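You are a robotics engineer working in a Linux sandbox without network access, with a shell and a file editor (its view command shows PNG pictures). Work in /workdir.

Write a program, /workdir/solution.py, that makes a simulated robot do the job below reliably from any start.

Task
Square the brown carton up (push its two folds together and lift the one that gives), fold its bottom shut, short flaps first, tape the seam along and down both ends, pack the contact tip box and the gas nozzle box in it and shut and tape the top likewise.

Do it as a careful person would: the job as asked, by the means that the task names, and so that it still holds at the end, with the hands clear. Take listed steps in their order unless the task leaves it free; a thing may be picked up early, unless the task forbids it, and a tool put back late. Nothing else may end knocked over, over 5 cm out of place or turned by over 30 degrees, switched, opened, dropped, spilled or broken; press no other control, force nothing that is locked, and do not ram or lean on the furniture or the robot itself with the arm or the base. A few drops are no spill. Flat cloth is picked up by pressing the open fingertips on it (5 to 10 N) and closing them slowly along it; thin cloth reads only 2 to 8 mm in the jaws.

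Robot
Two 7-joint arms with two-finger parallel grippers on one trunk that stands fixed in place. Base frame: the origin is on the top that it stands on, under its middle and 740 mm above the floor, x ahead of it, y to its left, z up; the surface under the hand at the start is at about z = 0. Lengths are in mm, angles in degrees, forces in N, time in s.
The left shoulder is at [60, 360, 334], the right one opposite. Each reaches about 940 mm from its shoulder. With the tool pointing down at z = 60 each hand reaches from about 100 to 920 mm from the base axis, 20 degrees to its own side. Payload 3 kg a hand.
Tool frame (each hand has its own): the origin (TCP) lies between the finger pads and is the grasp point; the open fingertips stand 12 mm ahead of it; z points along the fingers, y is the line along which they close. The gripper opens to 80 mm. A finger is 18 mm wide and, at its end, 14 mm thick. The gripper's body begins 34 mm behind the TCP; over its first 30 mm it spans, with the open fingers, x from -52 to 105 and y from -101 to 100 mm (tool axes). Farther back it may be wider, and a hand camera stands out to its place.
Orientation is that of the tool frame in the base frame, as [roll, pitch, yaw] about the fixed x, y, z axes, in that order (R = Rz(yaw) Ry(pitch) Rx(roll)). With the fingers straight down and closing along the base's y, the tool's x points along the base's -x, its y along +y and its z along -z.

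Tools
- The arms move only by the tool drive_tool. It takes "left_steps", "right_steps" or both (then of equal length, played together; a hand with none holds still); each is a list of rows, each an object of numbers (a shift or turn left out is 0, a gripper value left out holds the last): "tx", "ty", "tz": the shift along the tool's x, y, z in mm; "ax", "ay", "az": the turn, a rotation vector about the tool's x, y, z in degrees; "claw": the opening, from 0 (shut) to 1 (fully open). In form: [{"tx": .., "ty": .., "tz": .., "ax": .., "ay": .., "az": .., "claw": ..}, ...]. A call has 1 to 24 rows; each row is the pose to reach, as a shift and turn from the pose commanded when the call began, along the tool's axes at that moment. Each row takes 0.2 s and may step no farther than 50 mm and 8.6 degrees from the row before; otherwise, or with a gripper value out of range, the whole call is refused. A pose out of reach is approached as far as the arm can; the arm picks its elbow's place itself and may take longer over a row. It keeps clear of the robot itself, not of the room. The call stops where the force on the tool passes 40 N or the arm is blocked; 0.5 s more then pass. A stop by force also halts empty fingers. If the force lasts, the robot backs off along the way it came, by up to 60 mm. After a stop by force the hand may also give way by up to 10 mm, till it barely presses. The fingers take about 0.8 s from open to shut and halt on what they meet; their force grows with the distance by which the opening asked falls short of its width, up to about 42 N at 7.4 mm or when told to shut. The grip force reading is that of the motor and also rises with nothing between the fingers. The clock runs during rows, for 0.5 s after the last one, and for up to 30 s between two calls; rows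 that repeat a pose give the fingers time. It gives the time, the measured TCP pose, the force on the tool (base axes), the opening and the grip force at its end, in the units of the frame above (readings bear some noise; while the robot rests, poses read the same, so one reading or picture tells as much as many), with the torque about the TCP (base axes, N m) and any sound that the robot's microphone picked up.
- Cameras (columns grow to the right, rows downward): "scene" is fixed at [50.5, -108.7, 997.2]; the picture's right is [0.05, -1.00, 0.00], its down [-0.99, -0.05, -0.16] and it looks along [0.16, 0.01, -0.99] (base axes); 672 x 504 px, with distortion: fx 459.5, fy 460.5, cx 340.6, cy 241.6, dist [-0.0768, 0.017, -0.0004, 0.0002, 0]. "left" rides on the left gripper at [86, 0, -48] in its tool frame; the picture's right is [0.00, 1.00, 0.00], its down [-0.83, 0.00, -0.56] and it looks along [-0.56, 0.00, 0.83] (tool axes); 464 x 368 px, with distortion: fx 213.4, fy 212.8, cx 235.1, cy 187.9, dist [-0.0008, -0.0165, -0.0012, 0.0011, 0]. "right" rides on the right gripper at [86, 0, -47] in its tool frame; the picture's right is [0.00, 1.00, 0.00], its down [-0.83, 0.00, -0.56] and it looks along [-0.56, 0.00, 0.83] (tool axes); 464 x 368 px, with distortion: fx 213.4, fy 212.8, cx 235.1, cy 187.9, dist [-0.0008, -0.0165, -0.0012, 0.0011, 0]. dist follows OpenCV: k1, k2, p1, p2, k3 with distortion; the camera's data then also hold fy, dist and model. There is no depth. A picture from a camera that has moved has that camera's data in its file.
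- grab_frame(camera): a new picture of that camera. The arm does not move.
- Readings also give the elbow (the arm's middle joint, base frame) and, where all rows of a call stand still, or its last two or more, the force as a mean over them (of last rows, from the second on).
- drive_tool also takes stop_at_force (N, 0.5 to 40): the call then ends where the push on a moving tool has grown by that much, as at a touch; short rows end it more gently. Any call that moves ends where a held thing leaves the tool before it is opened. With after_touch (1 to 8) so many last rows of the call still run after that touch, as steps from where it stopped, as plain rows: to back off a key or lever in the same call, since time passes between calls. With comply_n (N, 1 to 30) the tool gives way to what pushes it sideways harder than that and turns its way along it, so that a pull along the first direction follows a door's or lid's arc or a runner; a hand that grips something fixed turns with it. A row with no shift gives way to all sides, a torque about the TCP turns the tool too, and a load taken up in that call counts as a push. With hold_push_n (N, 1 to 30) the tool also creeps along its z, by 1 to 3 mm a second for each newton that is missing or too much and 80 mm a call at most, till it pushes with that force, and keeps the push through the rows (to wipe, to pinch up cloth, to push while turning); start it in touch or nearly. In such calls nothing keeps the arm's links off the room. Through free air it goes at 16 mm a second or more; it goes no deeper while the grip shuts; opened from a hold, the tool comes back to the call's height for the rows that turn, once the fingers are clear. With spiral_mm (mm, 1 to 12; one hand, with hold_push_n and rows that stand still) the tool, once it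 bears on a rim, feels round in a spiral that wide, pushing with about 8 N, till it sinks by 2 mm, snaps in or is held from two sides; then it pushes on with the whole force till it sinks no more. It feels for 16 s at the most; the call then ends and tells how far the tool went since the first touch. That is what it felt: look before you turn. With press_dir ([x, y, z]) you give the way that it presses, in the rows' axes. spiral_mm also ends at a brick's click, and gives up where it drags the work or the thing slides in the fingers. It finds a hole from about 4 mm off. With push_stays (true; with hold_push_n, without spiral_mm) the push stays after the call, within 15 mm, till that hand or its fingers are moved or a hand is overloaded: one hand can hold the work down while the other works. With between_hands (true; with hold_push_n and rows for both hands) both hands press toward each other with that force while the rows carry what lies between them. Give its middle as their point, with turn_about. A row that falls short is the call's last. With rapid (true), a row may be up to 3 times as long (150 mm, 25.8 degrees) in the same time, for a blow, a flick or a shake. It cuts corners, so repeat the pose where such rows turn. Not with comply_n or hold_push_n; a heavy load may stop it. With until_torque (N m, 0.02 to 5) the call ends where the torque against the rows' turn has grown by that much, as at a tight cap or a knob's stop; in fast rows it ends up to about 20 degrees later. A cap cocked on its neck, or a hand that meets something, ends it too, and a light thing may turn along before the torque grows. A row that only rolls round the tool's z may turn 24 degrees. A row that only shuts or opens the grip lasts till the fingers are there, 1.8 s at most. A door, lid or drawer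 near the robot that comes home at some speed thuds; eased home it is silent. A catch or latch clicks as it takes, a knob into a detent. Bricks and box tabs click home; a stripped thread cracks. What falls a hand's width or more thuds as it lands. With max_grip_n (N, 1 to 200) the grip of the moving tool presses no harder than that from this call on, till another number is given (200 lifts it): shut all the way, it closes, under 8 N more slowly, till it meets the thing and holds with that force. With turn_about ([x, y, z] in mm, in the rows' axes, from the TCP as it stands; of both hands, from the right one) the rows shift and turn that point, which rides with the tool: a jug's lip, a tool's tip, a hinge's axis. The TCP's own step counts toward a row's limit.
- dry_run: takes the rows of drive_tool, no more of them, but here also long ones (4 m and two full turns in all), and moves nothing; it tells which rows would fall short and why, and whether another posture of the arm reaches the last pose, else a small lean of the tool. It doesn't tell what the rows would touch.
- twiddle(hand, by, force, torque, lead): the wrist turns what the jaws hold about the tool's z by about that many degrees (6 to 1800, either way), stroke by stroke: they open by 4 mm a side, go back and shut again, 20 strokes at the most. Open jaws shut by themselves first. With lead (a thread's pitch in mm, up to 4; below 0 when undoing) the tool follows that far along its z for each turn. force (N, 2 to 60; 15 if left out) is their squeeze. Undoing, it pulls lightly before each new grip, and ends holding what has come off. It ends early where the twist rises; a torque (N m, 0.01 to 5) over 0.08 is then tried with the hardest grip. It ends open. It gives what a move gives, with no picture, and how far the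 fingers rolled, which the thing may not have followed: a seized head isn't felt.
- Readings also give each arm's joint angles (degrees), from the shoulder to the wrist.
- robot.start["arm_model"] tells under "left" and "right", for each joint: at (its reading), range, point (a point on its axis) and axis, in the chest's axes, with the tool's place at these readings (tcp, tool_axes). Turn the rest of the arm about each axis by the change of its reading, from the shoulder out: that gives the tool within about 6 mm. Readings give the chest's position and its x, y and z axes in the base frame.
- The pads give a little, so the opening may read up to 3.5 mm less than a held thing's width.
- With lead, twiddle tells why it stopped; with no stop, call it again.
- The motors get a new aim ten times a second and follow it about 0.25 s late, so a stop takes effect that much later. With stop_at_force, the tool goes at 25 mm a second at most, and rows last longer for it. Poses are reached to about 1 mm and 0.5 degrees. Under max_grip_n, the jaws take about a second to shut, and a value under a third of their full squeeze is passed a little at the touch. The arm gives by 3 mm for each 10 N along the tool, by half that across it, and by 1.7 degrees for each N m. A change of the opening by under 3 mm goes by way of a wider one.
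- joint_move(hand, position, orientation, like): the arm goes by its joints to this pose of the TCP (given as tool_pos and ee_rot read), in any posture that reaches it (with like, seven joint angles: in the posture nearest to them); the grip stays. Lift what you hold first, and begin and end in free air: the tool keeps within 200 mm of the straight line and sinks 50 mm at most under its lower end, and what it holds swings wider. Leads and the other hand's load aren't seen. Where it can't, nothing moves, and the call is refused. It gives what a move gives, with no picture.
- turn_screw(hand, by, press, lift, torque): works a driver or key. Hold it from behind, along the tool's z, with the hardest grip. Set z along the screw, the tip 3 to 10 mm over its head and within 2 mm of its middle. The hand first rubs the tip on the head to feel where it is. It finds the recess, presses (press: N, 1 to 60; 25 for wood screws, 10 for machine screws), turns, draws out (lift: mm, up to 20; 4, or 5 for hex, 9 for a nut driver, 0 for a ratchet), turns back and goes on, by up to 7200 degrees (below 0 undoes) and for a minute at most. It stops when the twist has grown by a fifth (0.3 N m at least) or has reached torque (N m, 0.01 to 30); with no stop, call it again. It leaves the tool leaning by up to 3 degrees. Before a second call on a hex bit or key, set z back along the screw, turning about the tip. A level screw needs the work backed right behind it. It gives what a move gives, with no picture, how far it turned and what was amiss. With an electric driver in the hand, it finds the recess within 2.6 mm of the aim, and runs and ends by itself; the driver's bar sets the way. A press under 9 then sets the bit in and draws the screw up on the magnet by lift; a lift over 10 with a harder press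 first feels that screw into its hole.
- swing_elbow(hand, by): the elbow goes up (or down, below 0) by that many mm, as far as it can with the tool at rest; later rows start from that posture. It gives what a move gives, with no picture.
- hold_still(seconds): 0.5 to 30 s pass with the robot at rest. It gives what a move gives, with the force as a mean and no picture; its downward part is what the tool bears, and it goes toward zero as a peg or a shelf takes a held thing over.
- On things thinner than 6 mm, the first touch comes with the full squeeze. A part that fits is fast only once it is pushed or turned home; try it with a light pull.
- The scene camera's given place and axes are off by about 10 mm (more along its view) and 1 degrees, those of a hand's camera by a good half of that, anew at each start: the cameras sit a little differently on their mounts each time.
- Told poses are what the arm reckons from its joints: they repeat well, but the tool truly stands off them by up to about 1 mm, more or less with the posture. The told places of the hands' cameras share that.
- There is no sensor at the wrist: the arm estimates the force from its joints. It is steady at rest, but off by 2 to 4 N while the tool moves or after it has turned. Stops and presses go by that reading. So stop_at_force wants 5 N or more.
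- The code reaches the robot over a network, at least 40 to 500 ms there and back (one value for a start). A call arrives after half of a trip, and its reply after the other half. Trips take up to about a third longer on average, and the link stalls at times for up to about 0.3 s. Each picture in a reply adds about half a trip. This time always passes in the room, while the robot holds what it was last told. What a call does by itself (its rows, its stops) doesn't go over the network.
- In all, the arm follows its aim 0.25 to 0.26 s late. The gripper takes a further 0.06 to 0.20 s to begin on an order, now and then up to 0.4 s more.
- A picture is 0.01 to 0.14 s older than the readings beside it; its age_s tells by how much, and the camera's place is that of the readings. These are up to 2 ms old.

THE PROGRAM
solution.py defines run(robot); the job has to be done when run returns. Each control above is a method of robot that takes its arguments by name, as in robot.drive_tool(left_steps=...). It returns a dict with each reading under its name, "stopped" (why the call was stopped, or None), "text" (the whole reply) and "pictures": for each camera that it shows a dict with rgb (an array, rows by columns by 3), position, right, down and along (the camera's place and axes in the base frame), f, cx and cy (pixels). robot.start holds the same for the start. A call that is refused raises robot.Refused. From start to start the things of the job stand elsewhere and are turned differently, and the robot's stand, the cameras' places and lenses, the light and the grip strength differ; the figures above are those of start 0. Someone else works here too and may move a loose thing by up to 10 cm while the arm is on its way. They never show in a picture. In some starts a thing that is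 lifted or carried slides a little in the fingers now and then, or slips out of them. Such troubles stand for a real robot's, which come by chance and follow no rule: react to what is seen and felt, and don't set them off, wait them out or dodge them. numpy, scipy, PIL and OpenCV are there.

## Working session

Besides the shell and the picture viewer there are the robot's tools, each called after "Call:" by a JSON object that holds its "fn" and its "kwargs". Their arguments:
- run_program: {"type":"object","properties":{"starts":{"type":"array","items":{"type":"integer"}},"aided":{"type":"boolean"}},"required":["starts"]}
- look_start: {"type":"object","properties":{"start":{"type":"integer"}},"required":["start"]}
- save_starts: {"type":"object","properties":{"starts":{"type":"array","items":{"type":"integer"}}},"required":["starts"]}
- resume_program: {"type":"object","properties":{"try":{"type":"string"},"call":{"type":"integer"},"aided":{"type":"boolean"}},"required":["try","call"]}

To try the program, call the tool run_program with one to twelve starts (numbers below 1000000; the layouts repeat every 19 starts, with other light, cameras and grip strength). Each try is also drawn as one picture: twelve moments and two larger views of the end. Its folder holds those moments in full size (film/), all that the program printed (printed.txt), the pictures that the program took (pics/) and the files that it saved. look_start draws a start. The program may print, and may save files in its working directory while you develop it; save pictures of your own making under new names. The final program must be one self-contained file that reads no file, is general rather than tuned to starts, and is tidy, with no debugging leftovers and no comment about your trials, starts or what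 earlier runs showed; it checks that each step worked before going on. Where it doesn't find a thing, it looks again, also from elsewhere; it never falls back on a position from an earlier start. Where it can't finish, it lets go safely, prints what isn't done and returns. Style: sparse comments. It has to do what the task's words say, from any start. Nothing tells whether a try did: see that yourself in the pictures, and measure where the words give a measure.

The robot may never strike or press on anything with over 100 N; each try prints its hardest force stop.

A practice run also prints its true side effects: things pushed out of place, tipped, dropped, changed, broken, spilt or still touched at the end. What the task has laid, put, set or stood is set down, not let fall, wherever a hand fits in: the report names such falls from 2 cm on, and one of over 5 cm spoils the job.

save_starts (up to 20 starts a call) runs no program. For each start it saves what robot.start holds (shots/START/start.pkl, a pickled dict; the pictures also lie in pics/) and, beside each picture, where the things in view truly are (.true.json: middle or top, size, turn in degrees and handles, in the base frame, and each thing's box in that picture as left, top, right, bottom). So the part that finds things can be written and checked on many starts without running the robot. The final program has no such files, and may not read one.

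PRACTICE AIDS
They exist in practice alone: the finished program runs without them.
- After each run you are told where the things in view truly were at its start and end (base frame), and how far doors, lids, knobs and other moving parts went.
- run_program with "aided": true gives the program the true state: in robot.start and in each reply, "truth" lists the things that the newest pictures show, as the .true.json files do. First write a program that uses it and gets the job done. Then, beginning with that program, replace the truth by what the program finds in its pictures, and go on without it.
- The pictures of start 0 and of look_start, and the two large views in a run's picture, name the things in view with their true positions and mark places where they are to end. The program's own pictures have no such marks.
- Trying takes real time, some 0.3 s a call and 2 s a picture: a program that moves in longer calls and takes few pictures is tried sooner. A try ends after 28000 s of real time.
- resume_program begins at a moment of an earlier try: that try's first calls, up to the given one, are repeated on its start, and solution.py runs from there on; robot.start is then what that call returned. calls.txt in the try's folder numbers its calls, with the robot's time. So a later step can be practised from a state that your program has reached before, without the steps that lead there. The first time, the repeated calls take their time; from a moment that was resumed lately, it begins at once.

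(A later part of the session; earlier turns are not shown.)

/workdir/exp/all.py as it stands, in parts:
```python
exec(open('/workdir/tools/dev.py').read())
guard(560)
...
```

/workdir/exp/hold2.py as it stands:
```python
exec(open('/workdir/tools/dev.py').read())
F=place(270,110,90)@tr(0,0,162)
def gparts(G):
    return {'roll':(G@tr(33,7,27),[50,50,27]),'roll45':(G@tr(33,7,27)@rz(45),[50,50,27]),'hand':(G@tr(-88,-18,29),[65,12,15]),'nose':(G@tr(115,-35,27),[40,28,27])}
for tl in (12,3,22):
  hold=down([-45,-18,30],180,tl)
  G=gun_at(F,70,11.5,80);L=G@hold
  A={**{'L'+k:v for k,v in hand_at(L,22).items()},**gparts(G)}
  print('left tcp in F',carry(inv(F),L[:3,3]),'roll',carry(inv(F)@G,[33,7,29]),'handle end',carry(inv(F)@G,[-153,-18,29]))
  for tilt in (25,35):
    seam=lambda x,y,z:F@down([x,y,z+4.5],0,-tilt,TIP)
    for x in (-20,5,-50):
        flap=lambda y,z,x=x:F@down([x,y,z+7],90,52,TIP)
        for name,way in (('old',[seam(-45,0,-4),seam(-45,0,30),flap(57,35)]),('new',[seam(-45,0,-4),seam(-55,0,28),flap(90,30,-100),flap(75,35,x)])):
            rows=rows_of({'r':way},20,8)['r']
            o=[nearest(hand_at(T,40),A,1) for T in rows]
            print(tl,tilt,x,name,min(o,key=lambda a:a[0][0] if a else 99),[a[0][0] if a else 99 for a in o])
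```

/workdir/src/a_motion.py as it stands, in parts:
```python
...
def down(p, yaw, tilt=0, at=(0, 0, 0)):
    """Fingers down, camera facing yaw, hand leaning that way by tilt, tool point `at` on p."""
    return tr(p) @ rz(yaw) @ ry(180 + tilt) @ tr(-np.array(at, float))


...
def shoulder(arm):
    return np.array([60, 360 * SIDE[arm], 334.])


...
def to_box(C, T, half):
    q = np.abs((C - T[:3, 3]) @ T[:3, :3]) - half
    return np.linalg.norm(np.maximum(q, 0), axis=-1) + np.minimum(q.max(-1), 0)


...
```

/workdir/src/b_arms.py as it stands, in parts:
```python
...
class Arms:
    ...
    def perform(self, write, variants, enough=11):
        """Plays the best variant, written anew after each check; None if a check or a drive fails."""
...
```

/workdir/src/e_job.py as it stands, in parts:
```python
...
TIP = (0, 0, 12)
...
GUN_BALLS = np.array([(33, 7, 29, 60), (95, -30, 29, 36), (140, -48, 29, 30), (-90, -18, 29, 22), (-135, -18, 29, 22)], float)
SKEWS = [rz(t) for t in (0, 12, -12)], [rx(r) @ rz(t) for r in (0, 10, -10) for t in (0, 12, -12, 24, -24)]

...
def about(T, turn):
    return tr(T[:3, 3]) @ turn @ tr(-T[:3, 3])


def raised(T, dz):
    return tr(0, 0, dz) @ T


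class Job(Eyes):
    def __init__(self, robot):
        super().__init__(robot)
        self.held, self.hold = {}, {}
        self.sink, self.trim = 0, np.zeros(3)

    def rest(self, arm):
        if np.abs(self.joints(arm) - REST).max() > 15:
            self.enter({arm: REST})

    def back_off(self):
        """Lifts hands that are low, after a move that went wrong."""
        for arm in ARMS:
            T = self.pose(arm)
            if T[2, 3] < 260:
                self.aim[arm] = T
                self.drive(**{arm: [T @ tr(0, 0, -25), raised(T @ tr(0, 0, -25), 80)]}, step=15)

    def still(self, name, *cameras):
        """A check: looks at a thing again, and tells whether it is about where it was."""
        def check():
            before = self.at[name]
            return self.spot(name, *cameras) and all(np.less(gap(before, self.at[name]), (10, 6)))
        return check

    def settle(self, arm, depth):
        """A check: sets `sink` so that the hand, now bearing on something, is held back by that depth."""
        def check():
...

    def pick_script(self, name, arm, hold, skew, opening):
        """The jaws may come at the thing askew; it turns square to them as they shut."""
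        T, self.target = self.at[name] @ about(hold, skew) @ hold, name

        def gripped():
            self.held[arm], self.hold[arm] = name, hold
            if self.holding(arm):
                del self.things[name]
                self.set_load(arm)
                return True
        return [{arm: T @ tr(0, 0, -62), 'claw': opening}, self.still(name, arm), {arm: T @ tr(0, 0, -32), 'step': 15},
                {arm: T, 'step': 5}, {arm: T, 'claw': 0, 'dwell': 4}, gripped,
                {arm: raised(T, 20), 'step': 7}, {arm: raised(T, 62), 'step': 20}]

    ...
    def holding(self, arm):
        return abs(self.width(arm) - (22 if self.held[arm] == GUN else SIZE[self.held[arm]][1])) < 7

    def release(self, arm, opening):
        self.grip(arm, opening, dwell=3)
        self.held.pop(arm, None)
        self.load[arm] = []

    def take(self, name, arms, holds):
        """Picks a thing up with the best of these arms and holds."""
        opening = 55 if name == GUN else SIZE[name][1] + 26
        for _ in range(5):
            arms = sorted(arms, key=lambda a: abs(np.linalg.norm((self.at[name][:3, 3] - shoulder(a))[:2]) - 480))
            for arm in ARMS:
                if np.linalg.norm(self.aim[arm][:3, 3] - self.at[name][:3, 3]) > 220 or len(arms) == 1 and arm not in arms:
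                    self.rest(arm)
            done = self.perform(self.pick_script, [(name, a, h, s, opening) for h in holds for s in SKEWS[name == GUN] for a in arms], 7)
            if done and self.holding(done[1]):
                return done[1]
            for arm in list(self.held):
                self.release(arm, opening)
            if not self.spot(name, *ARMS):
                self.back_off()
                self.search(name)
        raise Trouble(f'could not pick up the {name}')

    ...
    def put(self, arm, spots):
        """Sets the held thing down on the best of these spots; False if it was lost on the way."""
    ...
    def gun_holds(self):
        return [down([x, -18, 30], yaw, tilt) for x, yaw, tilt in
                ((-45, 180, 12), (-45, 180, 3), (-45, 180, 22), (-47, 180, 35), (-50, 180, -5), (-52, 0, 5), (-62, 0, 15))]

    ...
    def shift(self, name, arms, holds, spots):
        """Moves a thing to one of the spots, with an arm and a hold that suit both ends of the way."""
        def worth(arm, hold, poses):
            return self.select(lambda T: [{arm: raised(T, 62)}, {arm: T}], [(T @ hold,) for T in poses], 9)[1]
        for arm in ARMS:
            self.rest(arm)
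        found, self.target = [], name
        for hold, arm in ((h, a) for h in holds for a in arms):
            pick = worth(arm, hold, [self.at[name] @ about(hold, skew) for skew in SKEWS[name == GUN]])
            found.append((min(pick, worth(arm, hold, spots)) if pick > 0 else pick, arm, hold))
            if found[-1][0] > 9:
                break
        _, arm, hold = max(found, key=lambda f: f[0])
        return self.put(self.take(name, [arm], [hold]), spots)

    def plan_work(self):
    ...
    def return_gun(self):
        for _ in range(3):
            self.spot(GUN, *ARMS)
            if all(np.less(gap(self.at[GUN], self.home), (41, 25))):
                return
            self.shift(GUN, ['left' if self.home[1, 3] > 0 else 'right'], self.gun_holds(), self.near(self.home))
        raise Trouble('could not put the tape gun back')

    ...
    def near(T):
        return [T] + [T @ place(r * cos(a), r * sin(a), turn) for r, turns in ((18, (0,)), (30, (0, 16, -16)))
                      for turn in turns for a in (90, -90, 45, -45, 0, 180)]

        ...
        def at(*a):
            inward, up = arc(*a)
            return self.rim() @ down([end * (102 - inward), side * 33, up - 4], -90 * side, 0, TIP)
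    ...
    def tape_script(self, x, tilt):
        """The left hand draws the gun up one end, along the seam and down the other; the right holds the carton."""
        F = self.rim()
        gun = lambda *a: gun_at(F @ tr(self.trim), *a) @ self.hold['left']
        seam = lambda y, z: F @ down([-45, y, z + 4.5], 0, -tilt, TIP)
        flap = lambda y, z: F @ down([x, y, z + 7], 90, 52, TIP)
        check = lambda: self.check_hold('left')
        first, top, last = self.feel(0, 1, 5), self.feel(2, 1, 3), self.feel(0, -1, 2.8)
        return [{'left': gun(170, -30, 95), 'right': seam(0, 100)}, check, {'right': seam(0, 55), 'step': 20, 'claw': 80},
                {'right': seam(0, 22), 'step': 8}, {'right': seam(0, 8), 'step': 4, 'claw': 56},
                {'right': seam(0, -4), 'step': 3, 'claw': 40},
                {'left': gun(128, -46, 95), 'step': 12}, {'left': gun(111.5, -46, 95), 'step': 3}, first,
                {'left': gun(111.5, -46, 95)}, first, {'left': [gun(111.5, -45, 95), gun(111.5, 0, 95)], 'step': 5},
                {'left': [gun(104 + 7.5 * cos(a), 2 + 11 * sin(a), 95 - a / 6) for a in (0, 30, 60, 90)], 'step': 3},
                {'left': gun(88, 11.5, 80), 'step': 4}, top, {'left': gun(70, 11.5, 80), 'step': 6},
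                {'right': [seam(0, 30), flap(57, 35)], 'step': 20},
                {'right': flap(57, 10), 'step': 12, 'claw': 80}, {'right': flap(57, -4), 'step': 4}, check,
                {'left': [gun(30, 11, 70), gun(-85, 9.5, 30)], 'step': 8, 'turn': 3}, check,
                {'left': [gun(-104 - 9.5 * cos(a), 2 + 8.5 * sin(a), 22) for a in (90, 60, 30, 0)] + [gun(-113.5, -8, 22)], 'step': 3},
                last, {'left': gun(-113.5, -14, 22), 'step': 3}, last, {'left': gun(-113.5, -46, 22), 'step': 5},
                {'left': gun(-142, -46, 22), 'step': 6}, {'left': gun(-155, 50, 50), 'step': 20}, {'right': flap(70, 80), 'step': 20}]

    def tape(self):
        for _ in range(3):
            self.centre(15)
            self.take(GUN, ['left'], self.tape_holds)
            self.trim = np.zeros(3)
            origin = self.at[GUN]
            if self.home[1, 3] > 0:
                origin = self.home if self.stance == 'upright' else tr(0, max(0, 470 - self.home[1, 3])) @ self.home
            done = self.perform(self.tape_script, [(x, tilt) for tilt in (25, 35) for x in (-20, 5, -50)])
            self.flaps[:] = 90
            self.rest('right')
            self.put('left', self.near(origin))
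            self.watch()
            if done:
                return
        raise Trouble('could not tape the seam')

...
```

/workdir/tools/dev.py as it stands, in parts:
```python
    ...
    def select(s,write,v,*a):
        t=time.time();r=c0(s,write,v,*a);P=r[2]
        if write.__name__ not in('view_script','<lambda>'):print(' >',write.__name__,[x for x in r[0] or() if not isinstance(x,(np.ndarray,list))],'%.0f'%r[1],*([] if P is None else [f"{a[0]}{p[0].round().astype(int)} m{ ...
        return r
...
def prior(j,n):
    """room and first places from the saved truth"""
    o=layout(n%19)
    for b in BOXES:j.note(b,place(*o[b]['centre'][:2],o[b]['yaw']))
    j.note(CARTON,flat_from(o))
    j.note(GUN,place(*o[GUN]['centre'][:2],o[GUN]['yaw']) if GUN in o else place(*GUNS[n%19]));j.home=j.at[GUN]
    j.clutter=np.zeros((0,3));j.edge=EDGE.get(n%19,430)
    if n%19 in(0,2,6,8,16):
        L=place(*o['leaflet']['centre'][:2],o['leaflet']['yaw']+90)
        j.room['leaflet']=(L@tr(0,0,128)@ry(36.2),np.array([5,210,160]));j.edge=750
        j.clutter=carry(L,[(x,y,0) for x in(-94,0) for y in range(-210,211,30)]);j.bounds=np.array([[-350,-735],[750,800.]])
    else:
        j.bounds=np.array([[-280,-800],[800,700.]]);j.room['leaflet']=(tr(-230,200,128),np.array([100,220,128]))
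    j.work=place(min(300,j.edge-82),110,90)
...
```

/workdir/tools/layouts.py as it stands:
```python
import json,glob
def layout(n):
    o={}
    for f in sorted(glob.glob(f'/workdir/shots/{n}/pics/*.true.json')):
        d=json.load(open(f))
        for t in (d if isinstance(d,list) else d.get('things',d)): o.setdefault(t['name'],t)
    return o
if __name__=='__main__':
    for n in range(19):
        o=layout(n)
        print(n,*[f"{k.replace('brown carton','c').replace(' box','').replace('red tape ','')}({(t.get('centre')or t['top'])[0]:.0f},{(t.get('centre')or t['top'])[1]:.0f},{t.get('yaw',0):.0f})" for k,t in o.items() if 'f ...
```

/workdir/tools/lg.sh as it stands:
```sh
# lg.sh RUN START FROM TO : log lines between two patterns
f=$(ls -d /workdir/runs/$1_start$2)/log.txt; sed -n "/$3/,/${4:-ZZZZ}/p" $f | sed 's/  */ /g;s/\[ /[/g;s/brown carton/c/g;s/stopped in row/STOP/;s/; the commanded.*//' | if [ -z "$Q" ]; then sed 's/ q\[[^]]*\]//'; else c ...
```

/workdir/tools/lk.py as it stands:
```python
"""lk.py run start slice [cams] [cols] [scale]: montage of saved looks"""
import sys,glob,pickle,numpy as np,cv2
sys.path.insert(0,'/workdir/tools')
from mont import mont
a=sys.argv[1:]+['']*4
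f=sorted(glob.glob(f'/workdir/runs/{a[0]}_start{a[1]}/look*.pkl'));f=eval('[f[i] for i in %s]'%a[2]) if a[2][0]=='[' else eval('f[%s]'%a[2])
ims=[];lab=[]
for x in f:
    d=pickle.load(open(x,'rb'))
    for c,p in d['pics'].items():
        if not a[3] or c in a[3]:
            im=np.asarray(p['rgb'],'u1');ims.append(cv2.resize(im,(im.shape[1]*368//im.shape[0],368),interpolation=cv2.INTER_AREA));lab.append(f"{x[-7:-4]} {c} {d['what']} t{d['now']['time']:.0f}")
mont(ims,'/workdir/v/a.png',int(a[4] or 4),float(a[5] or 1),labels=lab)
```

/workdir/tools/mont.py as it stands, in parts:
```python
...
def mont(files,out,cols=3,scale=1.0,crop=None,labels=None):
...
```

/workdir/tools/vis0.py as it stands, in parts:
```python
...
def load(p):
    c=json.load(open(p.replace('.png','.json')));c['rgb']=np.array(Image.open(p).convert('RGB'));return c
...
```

```bash
cd /workdir; python3 - <<'E'
s=open('exp/hold2.py').read()
s=s.replace("(('old',[seam(-45,0,-4),seam(-45,0,30),flap(57,35)]),('new',[seam(-45,0,-4),seam(-55,0,28),flap(90,30,-100),flap(75,35,x)]))","(('a',[seam(-45,0,-4),seam(-50,0,12),seam(-85,0,30),flap(70,35,-100),flap(57,35,x)]),)").replace("(12,3,22)","(3,22)")
open('exp/hold2.py','w').write(s)
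E
python3 exp/hold2.py; for s in 2 13; do grep -h 'tape_script' runs/043_start$s/log.txt; done;  bash tools/lg.sh 043 2 "tape the top" | cut -c1-200 | head -60
```

```text
left tcp in F [ 69.2  -1.  200.2] roll [107.4   0.  127.8] handle end [ 50.5   0.  306.6]
3 25 -20 a [(10, 'bump', 'Lbody')] [10, 17, 31, 34, 45, 31, 18, 12, 21, 28, 31, 36, 41, 51, 94, 99, 99, 99, 99, 61, 57, 53, 42]
3 25 5 a [(10, 'bump', 'Lbody')] [10, 17, 31, 34, 45, 31, 18, 12, 21, 28, 31, 36, 41, 51, 94, 99, 99, 99, 99, 62, 58, 53, 37, 25]
3 25 -50 a [(10, 'bump', 'Lbody')] [10, 17, 31, 34, 45, 31, 18, 12, 21, 28, 31, 36, 41, 51, 94, 99, 99, 99, 99, 58, 52]
3 35 -20 a [(20, 'body2', 'Lbody')] [25, 40, 88, 74, 59, 44, 31, 20, 25, 31, 35, 41, 53, 73, 92, 99, 99, 99, 99, 61, 57, 53, 42]
3 35 5 a [(20, 'body2', 'Lbody')] [25, 40, 88, 74, 59, 44, 31, 20, 25, 31, 35, 41, 53, 73, 92, 99, 99, 99, 99, 62, 58, 53, 37, 25]
3 35 -50 a [(20, 'body2', 'Lbody')] [25, 40, 88, 74, 59, 44, 31, 20, 25, 31, 35, 41, 53, 73, 92, 99, 99, 99, 99, 58, 52]
left tcp in F [ 69.2  -1.  200.2] roll [107.4   0.  127.8] handle end [ 50.5   0.  306.6]
22 25 -20 a [(10, 'bump', 'Lbody')] [10, 20, 31, 31, 41, 33, 18, 17, 25, 31, 37, 36, 41, 51, 103, 99, 99, 99, 99, 61, 57, 53, 42]
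22 25 5 a [(10, 'bump', 'Lbody')] [10, 20, 31, 31, 41, 33, 18, 17, 25, 31, 37, 36, 41, 51, 103, 99, 99, 99, 99, 62, 58, 53, 37, 25]
22 25 -50 a [(10, 'bump', 'Lbody')] [10, 20, 31, 31, 41, 33, 18, 17, 25, 31, 37, 36, 41, 51, 103, 99, 99, 99, 99, 58, 52]
22 35 -20 a [(23, 'body2', 'Lbody')] [28, 40, 97, 83, 52, 48, 33, 23, 30, 36, 39, 42, 53, 83, 102, 99, 99, 99, 99, 61, 57, 53, 42]
22 35 5 a [(23, 'body2', 'Lbody')] [28, 40, 97, 83, 52, 48, 33, 23, 30, 36, 39, 42, 53, 83, 102, 99, 99, 99, 99, 62, 58, 53, 37, 25]
22 35 -50 a [(23, 'body2', 'Lbody')] [28, 40, 97, 83, 52, 48, 33, 23, 30, 36, 39, 42, 53, 83, 102, 99, 99, 99, 99, 58, 52]
 > tape_script [-20, 25] 13 l[ -91   74  100  141  -11  119 -116] m19 c29 r[ 50 -17  11 152  36  28 -62] m21 c22 0.6s
 > tape_script [-20, 25] 15 l[ -89   52   92  142  -15  111 -140] m17 c38 r[-41  47  92 149 -71  30  16] m25 c26 1.0s
 > tape_script [-20, 25] 16 l[  -4    0    5  134    4  124 -182] m27 c87 r[ 39 -13  22 147  38  28 -62] m25 c37 0.3s
 > tape_script [-20, 25] 16 l[   2    8    1  135    5  114 -182] m27 c82 r[-41  44  90 147 -67  28  10] m27 c42 0.8s
===== tape the top 739 18:38:26
 > pick_script ['red tape gun', 'left', 55] 16 l[13 24 13 126 -36 47 -37] m46 c63 0.1s
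754 l p[533 401 400] lag[-0.1 0. -0.3] 0.2d F[-2 -3 0] w55 
 see red tape gun [521. 241.] 90.0 left wall=90 right wall=90
758 l p[539 184 59] lag[-0.4 0.3 -0.3] 0.1d F[0 -1 0] w55 
760 l p[539 196 30] lag[0.4 0.1 -0.4] 0.1d F[1 1 2] w55 
762 l p[539 196 30] lag[0.3 0.1 -0.3] 0.2d F[-1 1 2] w22 
764 l p[539 196 50] lag[0.2 -0.3 -0.2] 0.3d F[1 0 -4] w22 
765 l p[539 196 92] lag[-0.2 -0.3 -0.1] 0.3d F[1 0 -5] w22 
 > tape_script [-20, 25] 15 l[-89 52 92 142 -15 111 -140] m17 c38 r[-41 47 92 149 -71 30 16] m25 c26 1.0s
REFUSED joint_move left [-92. 45. 89. 137. -12. 130. -126.] it found no way there; nothing moved
 gun slip [-0.3 -0.4 0.6] -0 deg
783 r p[277 60 164] lag[0.3 0.2 0. ] 0.2d F[2 0 2] w80 
785 r p[277 60 133] lag[0.4 0.1 1.7] 0.2d F[2 -1 3] w80 
786 r p[276 60 120] lag[-0.4 0.2 2.7] 0.3d F[3 -1 10] w56 
788 r p[276 60 110] lag[-0.5 0.3 4.6] 0.2d F[4 -3 14] w39 
789 l p[277 285 230] lag[0.5 -0.3 -0.3] 0.3d F[1 3 -1] w22 
791 l p[277 270 231] lag[0.1 0.9 0.3] 1.2d F[0 8 -1] w22 heard:rip
792 l p[277 269 230] lag[0.2 0.7 -0.4] 1.4d F[1 8 -1] w22 
795 l p[277 269 276] lag[-0.3 0.6 -0.5] 1.3d F[1 8 -1] w22 heard:snap, rip
800 l p[278 212 296] lag[0.4 -0.2 -0. ] 0.1d F[2 2 -1] w22 heard:rip
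802 l p[278 196 297] lag[1. -0.7 2.4] 0.2d F[0 4 7] w22 
803 l p[278 178 296] lag[0.5 -0.1 2.8] 0.3d F[0 4 10] w22 heard:rip
807 r p[210 90 144] lag[-0.4 0.4 0.3] 0.2d F[0 0 2] w40 
808 r p[210 89 118] lag[-0.5 0. -0.4] 0.3d F[-2 1 3] w80 
810 r p[210 90 109] lag[-0.2 0.7 4.4] 0.5d F[0 -1 16] w80 
 gun slip [0.3 -0.5 -0.4] -0 deg
820 l p[278 -120 224] lag[0.4 0.5 -0.1] 0.5d F[2 3 3] w22 heard:rip, rip
 gun slip [-0.5 -0.3 -0.3] 0 deg
826 l p[279 -166 185] lag[0.7 -1.1 0.5] 0.5d F[1 -3 1] w22 heard:rip, rip
828 l p[279 -165 179] lag[0.7 -1.1 0.5] 0.8d F[2 -2 0] w22 
830 l p[278 -165 146] lag[0.3 -1.5 -0.2] 0.9d F[2 -4 0] w22 heard:rip, snap, rip
832 l p[278 -192 146] lag[-0. 0.1 -0.6] 0.4d F[3 2 -1] w22 
834 l p[279 -140 306] lag[0.7 0. -0.1] 0.1d F[1 2 -2] w22 heard:snap
836 r p[197 89 188] lag[-0.2 -0.3 0. ] 0.2d F[-1 1 -1] w80 
 > put_script ['left'] 16 l[-10 26 33 127 -46 51 -32] m47 c71 0.0s
 gun slip [-0.3 -0.1 -0.4] -0 deg
856 l p[539 196 48] lag[0.2 -0.3 0.1] 0.2d F[0 -1 -3] w22 
857 l p[539 195 30] lag[0.3 -0.7 0.9] 0.4d F[0 1 -2] w22 
859 l p[539 196 29] lag[0.3 -0.4 -0.1] 0.2d F[-1 1 0] w46 
861 l p[539 172 88] lag[-0.2 -0.3 0.3] 0.2d F[-1 0 0] w46 
862 l p[539 172 88] lag[-0.2 -0.3 0.1] 0.2d F[-1 0 0] w80 
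869 r p[533 -401 400] lag[-0.2 0.2 -0.1] 0.1d F[0 2 -6] w80 
 see c upright [276. 109.5] 90.1 [89.9 89.9 90.3 90.3] left wall=90 right wall=90
===== put the tape gun back 872 18:44:03
 see red tape gun [522. 241.] 90.0 left wall=90 right wall=90
 > pick_script ['red tape gun', 'right', 55] 14 r[94 74 -69 86 84 68 100] m17 c53 0.0s
885 r p[533 -402 400] lag[-0.1 -0.2 0.2] 0.2d F[1 2 -6] w55 
 see red tape gun [522. 241.] 90.0 left wall=90 right wall=90
892 r p[540 189 62] lag[0.1 0.1 0.5] 0.3d F[0 3 -11] w55 
894 r p[540 196 30] lag[0.5 -0.5 0.5] 0.3d F[-1 3 -10] w55 
897 r p[540 196 30] lag[0.4 -0.1 0.4] 0.2d F[-1 4 -10] w22 
898 r p[540 195 50] lag[0.1 -0.8 -0.4] 0.1d F[0 3 -17] w22 
900 r p[540 196 92] lag[-0.2 -0.1 0.3] 0.2d F[0 5 -15] w22 
 > put_script ['right'] 11 r[-126 7 19 159 -146 -17 -128] m14 c24 0.0s
WATCHDOG
```

```bash
cd /workdir; python3 - <<'E'
s=open('src/e_job.py').read()
def rep(a,b,n=1):
    global s
    assert s.count(a)>=1,a
    s=s.replace(a,b)
rep('''    def take(self, name, arms, holds):
        """Picks a thing up with the best of these arms and holds."""
        opening = 55 if name == GUN else SIZE[name][1] + 26
        for _ in range(5):
            arms = sorted(arms, key=lambda a: abs(np.linalg.norm((self.at[name][:3, 3] - shoulder(a))[:2]) - 480))
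            for arm in ARMS:
                if np.linalg.norm(self.aim[arm][:3, 3] - self.at[name][:3, 3]) > 220 or len(arms) == 1 and arm not in arms:
                    self.rest(arm)
            done = self.perform(self.pick_script, [(name, a, h, s, opening) for h in holds for s in SKEWS[name == GUN] for a in arms], 7)
            if done and self.holding(done[1]):
                return done[1]
            for arm in list(self.held):
                self.release(arm, opening)
''','''    def picks(self, name, arms, holds):
        arms = sorted(arms, key=lambda a: abs(np.linalg.norm((self.at[name][:3, 3] - shoulder(a))[:2]) - 480))
        return [(name, a, h, s) for h in holds for s in SKEWS[name == GUN] for a in arms]

    def take(self, name, arms, holds):
        """Picks a thing up with the best of these arms and holds."""
        for _ in range(5):
            for arm in ARMS:
                if np.linalg.norm(self.aim[arm][:3, 3] - self.at[name][:3, 3]) > 220 or arm not in arms:
                    self.rest(arm)
            done = self.perform(self.pick_script, self.picks(name, arms, holds), 7)
            if done and self.holding(done[1]):
                return done[1]
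            for arm in list(self.held):
                self.release(arm, OPENING[name])
''')
rep("def pick_script(self, name, arm, hold, skew, opening):","def pick_script(self, name, arm, hold, skew):")
rep("'claw': opening}","'claw': OPENING[name]}")
rep("SKEWS = [","OPENING = {GUN: 55, BOXES[0]: 71, BOXES[1]: 61}\nSKEWS = [")
rep('''                del self.things[name]
''','''                self.home.setdefault(name, self.at[name])
                del self.things[name]
''')
rep("self.held, self.hold = {}, {}","self.held, self.hold, self.home = {}, {}, {}")
rep('''        def worth(arm, hold, poses):
            return self.select(lambda T: [{arm: raised(T, 62)}, {arm: T}], [(T @ hold,) for T in poses], 9)[1]
        for arm in ARMS:
            self.rest(arm)
        found, self.target = [], name
        for hold, arm in ((h, a) for h in holds for a in arms):
            pick = worth(arm, hold, [self.at[name] @ about(hold, skew) for skew in SKEWS[name == GUN]])
            found.append((min(pick, worth(arm, hold, spots)) if pick > 0 else pick, arm, hold))
            if found[-1][0] > 9:
                break
        _, arm, hold = max(found, key=lambda f: f[0])
        return self.put(self.take(name, [arm], [hold]), spots)
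''','''        for arm in ARMS:
            self.rest(arm)
        found = []
        for hold, arm in ((h, a) for h in holds for a in arms):
            worth = self.select(self.pick_script, self.picks(name, [arm], [hold]), 9)[1]
            if worth > -2:
                ways = [(T @ hold,) for T in spots]
                worth = min(worth, self.select(lambda T: [{arm: raised(T, 62)}, {arm: [T, T @ tr(0, 0, -62)]}], ways, 9)[1])
            found.append((worth, arm, hold))
            if worth > 9:
                break
        found.sort(key=lambda f: -f[0])
        best, arm, _ = found[0]
        return self.put(self.take(name, [arm], [h for w, a, h in found if a == arm and w > best - 4]), spots)
''')
rep('''        return to_box(corners, tr(290, 55), [140, 405, 50]).min() < 0 or \\
''','''        return to_box(corners, tr(290, 55), [140, 405, 50]).min() < 0 or to_box(corners, self.work, [104, 74, 50]).min() < 85 or \\
''')
rep('''            if all(np.less(gap(self.at[GUN], self.home), (41, 25))):
                return
            self.shift(GUN, ['left' if self.home[1, 3] > 0 else 'right'], self.gun_holds(), self.near(self.home))
''','''            home = self.home[GUN]
            if all(np.less(gap(self.at[GUN], home), (41, 25))):
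                return
            self.shift(GUN, ['left' if home[1, 3] > 0 else 'right'], self.gun_holds(), self.near(home))
''')
rep('''            if self.home[1, 3] > 0:
                origin = self.home if self.stance == 'upright' else tr(0, max(0, 470 - self.home[1, 3])) @ self.home
''','''            home = self.home[GUN]
            if home[1, 3] > 0:
                origin = home if self.stance == 'upright' else tr(0, max(0, 470 - home[1, 3])) @ home
''')
rep("for tilt in (25, 35) for x in (-20, 5, -50)])\n","for tilt in (30, 25, 35) for x in (-20, 5, -50)])\n            if not done:\n                self.back_off()\n")
rep("seam = lambda y, z: F @ down([-45, y, z + 4.5], 0, -tilt, TIP)","seam = lambda x, z: F @ down([x, 0, z + 4.5], 0, -tilt, TIP)")
rep("flap = lambda y, z: F @ down([x, y, z + 7], 90, 52, TIP)","flap = lambda y, z, x=x: F @ down([x, y, z + 7], 90, 52, TIP)")
rep("[seam(0, 30), flap(57, 35)]","[seam(-50, 12), seam(-85, 30), flap(70, 35, -100), flap(57, 35)]")
rep("seam(0, ","seam(-45, ")
rep("-46,","-41,");rep("-45, 95","-40, 95")
open('src/e_job.py','w').write(s)
s=open('tools/dev.py').read()
rep(";j.home=j.at[GUN]","")
open('tools/dev.py','w').write(s)
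E
grep -n -- "-41," src/e_job.py | cut -c1-120; cat exp/all.py; (OMP_NUM_THREADS=1 timeout 1500 python3 exp/all.py 7,8,0,6,16,2,1,4,3,5,9,10,11,12,13,14,15,17,18 > /tmp/all.txt 2>&1 &)
```

```text
187:        strokes = ((170, -30, 95), (170, -30, 95), (111, -41, 95), (100, 12, 80), (-85, 10, 30), (-113, -41, 22), (-
449:                {'left': gun(128, -41, 95), 'step': 12}, {'left': gun(111.5, -41, 95), 'step': 3}, first,
450:                {'left': gun(111.5, -41, 95)}, first, {'left': [gun(111.5, -40, 95), gun(111.5, 0, 95)], 'step': 5},
457:                last, {'left': gun(-113.5, -14, 22), 'step': 3}, last, {'left': gun(-113.5, -41, 22), 'step': 5},
458:                {'left': gun(-142, -41, 22), 'step': 6}, {'left': gun(-155, 50, 50), 'step': 20}, {'right': flap(70,
exec(open('/workdir/tools/dev.py').read())
guard(560)
import traceback
for n in map(int,sys.argv[1].split(',')):
    f=Fake(n);j=Blind(f);j.n=n;o=[];t0=time.time()
    s0=Arms.select
    def select(s,write,v,*a):
        r=s0(s,write,v,*a)
        if write.__name__=='<lambda>':return r
        if r[1]<3 and r[2]:o.append(str([why(s,a,P) for a,P in r[2].items()]))
        if write.__name__!='view_script' or r[1]<5:o.append('%s%s:%.0f'%(write.__name__[:-7],''.join(a[0] for a in(r[2] or'')),r[1]))
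        return r
    j.select=lambda *a:select(j,*a)
    try:
        for name,step in j.steps():step();o.append('|')
    except Trouble as e:o.append('TROUBLE '+str(e))
    print(n,*o,'sim %.0f cpu %.0f'%(f.t,time.time()-t0),j.work[0,3],flush=True)
```

```bash
cd /workdir; cat tools/mont.py; python3 - <<'E'
import sys,glob;sys.path.insert(0,'tools')
from mont import mont
import numpy as np,pickle
ims=[];lab=[]
for n in range(0,9):
    s=pickle.load(open(f'shots/{n}/start.pkl','rb'));ims.append(np.asarray(s['pictures']['scene']['rgb'],'u1'));lab.append(str(n))
mont(ims,'v/a.png',3,1,labels=lab)
ims=[];lab=[]
for n in range(9,19):
    s=pickle.load(open(f'shots/{n}/start.pkl','rb'));ims.append(np.asarray(s['pictures']['scene']['rgb'],'u1'));lab.append(str(n))
mont(ims,'v/b.png',4,.75,labels=lab)
E
```

```text
import sys
from PIL import Image, ImageDraw
def mont(files,out,cols=3,scale=1.0,crop=None,labels=None):
    ims=[Image.open(f).convert('RGB') if isinstance(f,str) else Image.fromarray(f) for f in files]
    if crop: ims=[i.crop(crop) for i in ims]
    ims=[i.resize((int(i.width*scale),int(i.height*scale)),Image.LANCZOS) for i in ims]
    w=max(i.width for i in ims);h=max(i.height for i in ims)
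    rows=(len(ims)+cols-1)//cols
    M=Image.new('RGB',(w*cols,h*rows))
    for k,i in enumerate(ims):
        d=ImageDraw.Draw(i); t=labels[k] if labels else (files[k][-40:] if isinstance(files[k],str) else str(k))
        d.rectangle((0,0,6*len(t)+4,12),fill='black'); d.text((2,0),t,fill='yellow')
        M.paste(i,((k%cols)*w,(k//cols)*h))
    M.save(out)
if __name__=='__main__':
    mont(sys.argv[4:],sys.argv[1],int(sys.argv[2]),float(sys.argv[3]))
```

View /workdir/v/a.png

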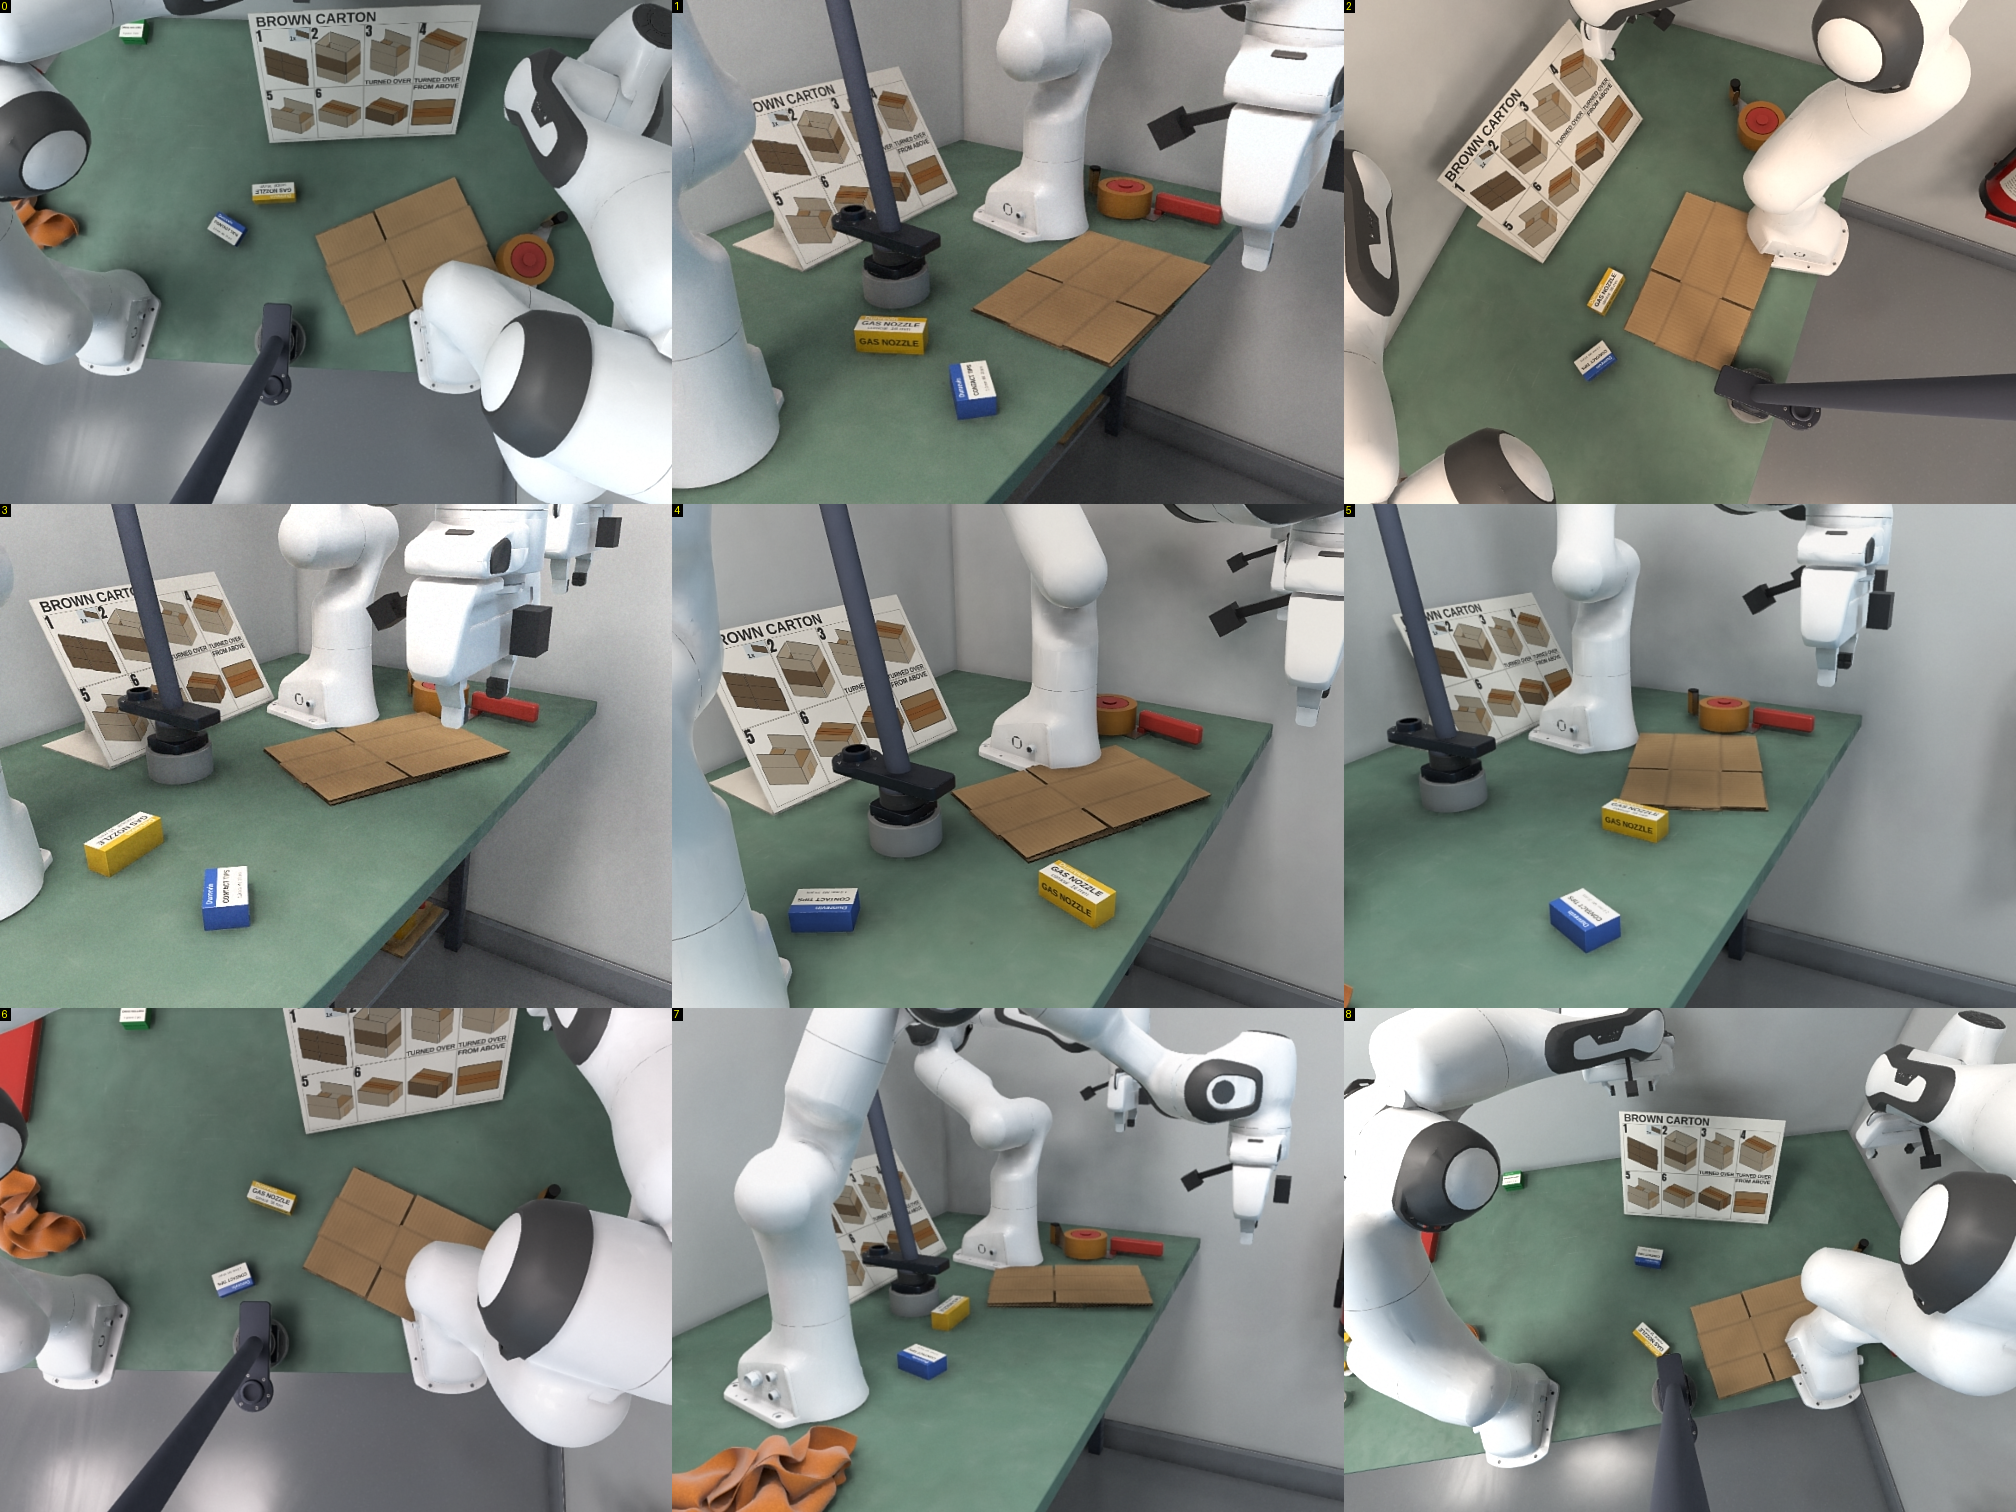

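View /workdir/v/b.png

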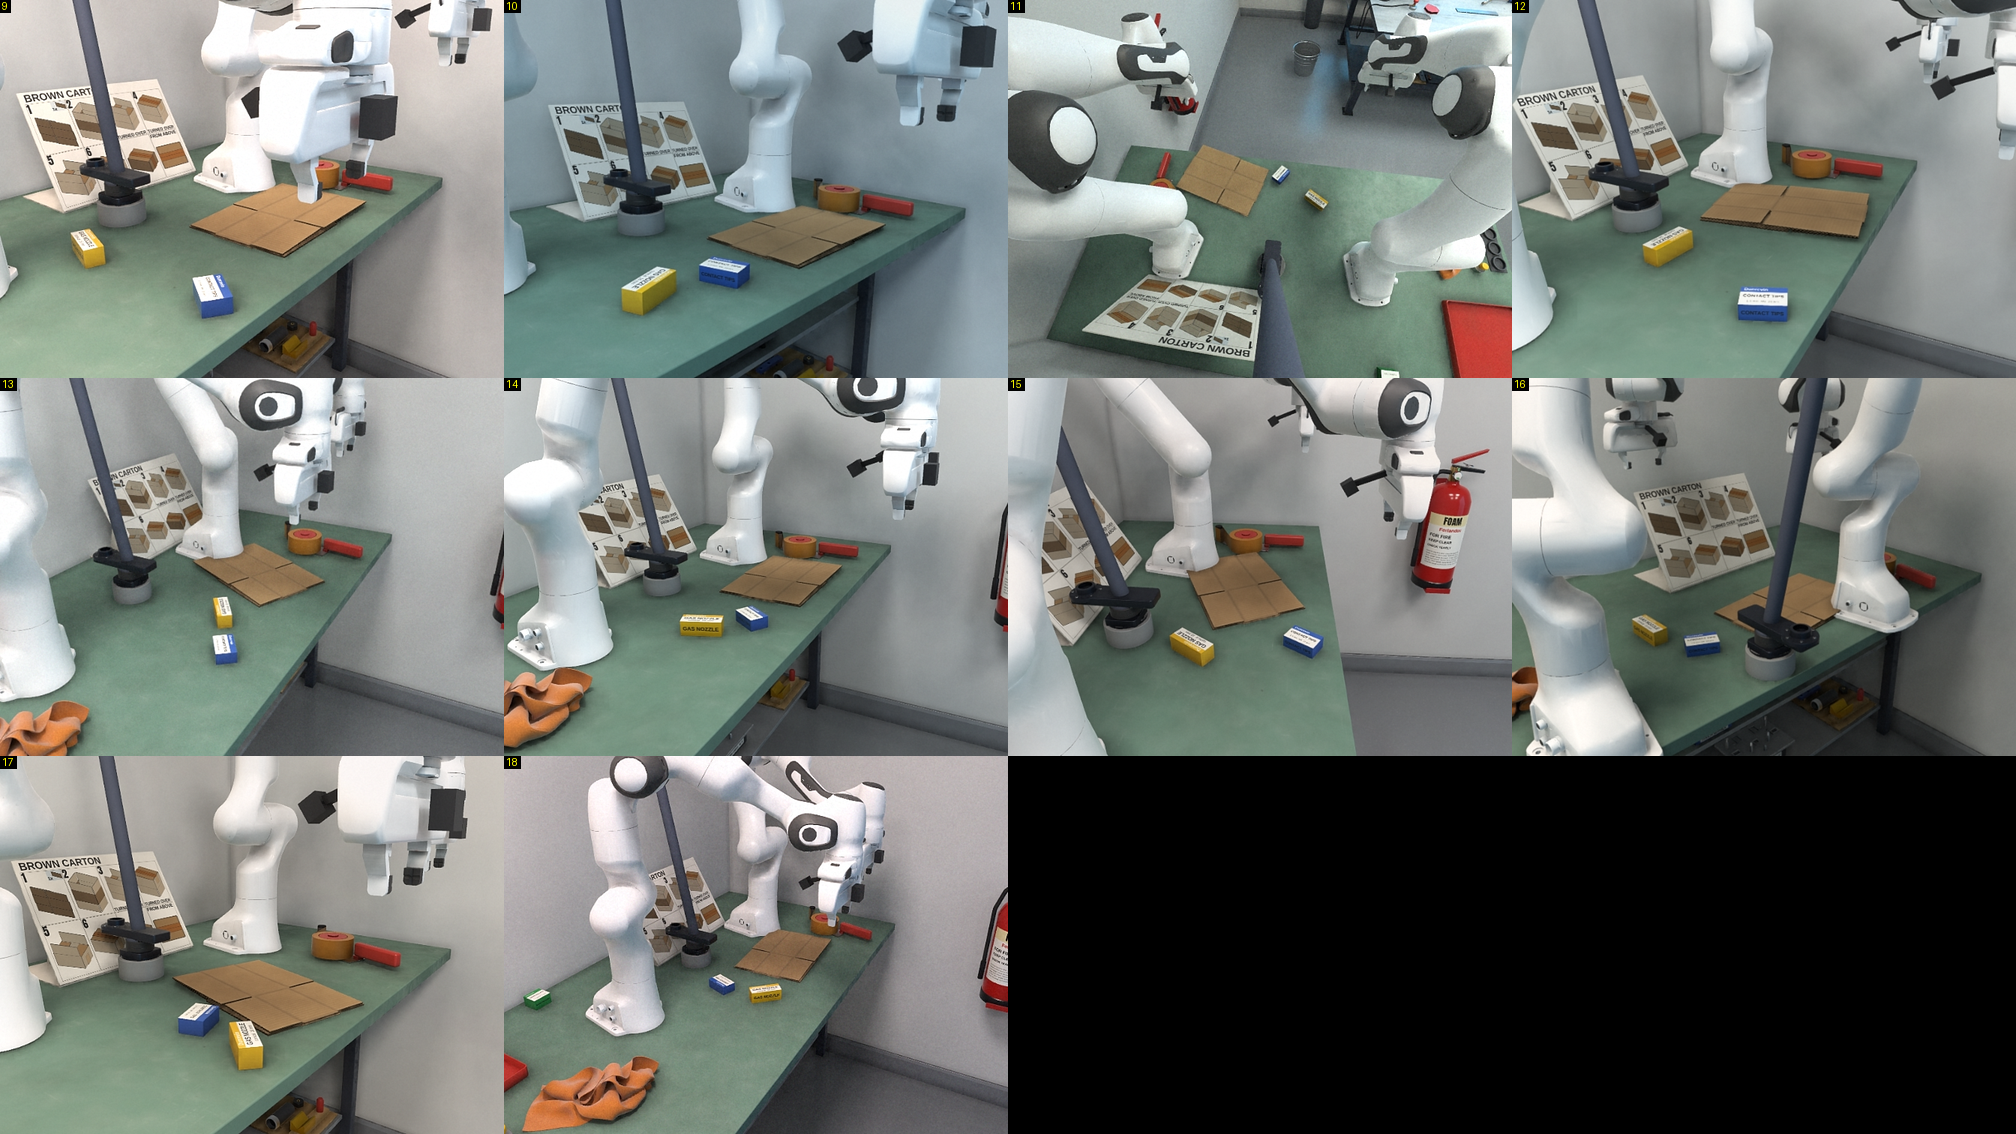

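```bash
cd /workdir; ls runs/*/look*.pkl | cut -d/ -f2 | uniq -c; python3 tools/lk.py 043 13 "0:16" "" 6 0.7; cp v/a.png v/b.png;  python3 tools/lk.py 043 13 "16:40" "left,right" 7 0.6
```

```text
      1 036_start7
      8 037_start2
      2 037_start7
     27 039_start0
     30 039_start1
     34 039_start13
     48 039_start2
     14 039_start7
     10 040_start13
      6 041_start13
     25 042_start1
     32 042_start13
     36 042_start2
     20 042_start7
     23 043_start1
     43 043_start13
     47 043_start2
      2 043_start7
```

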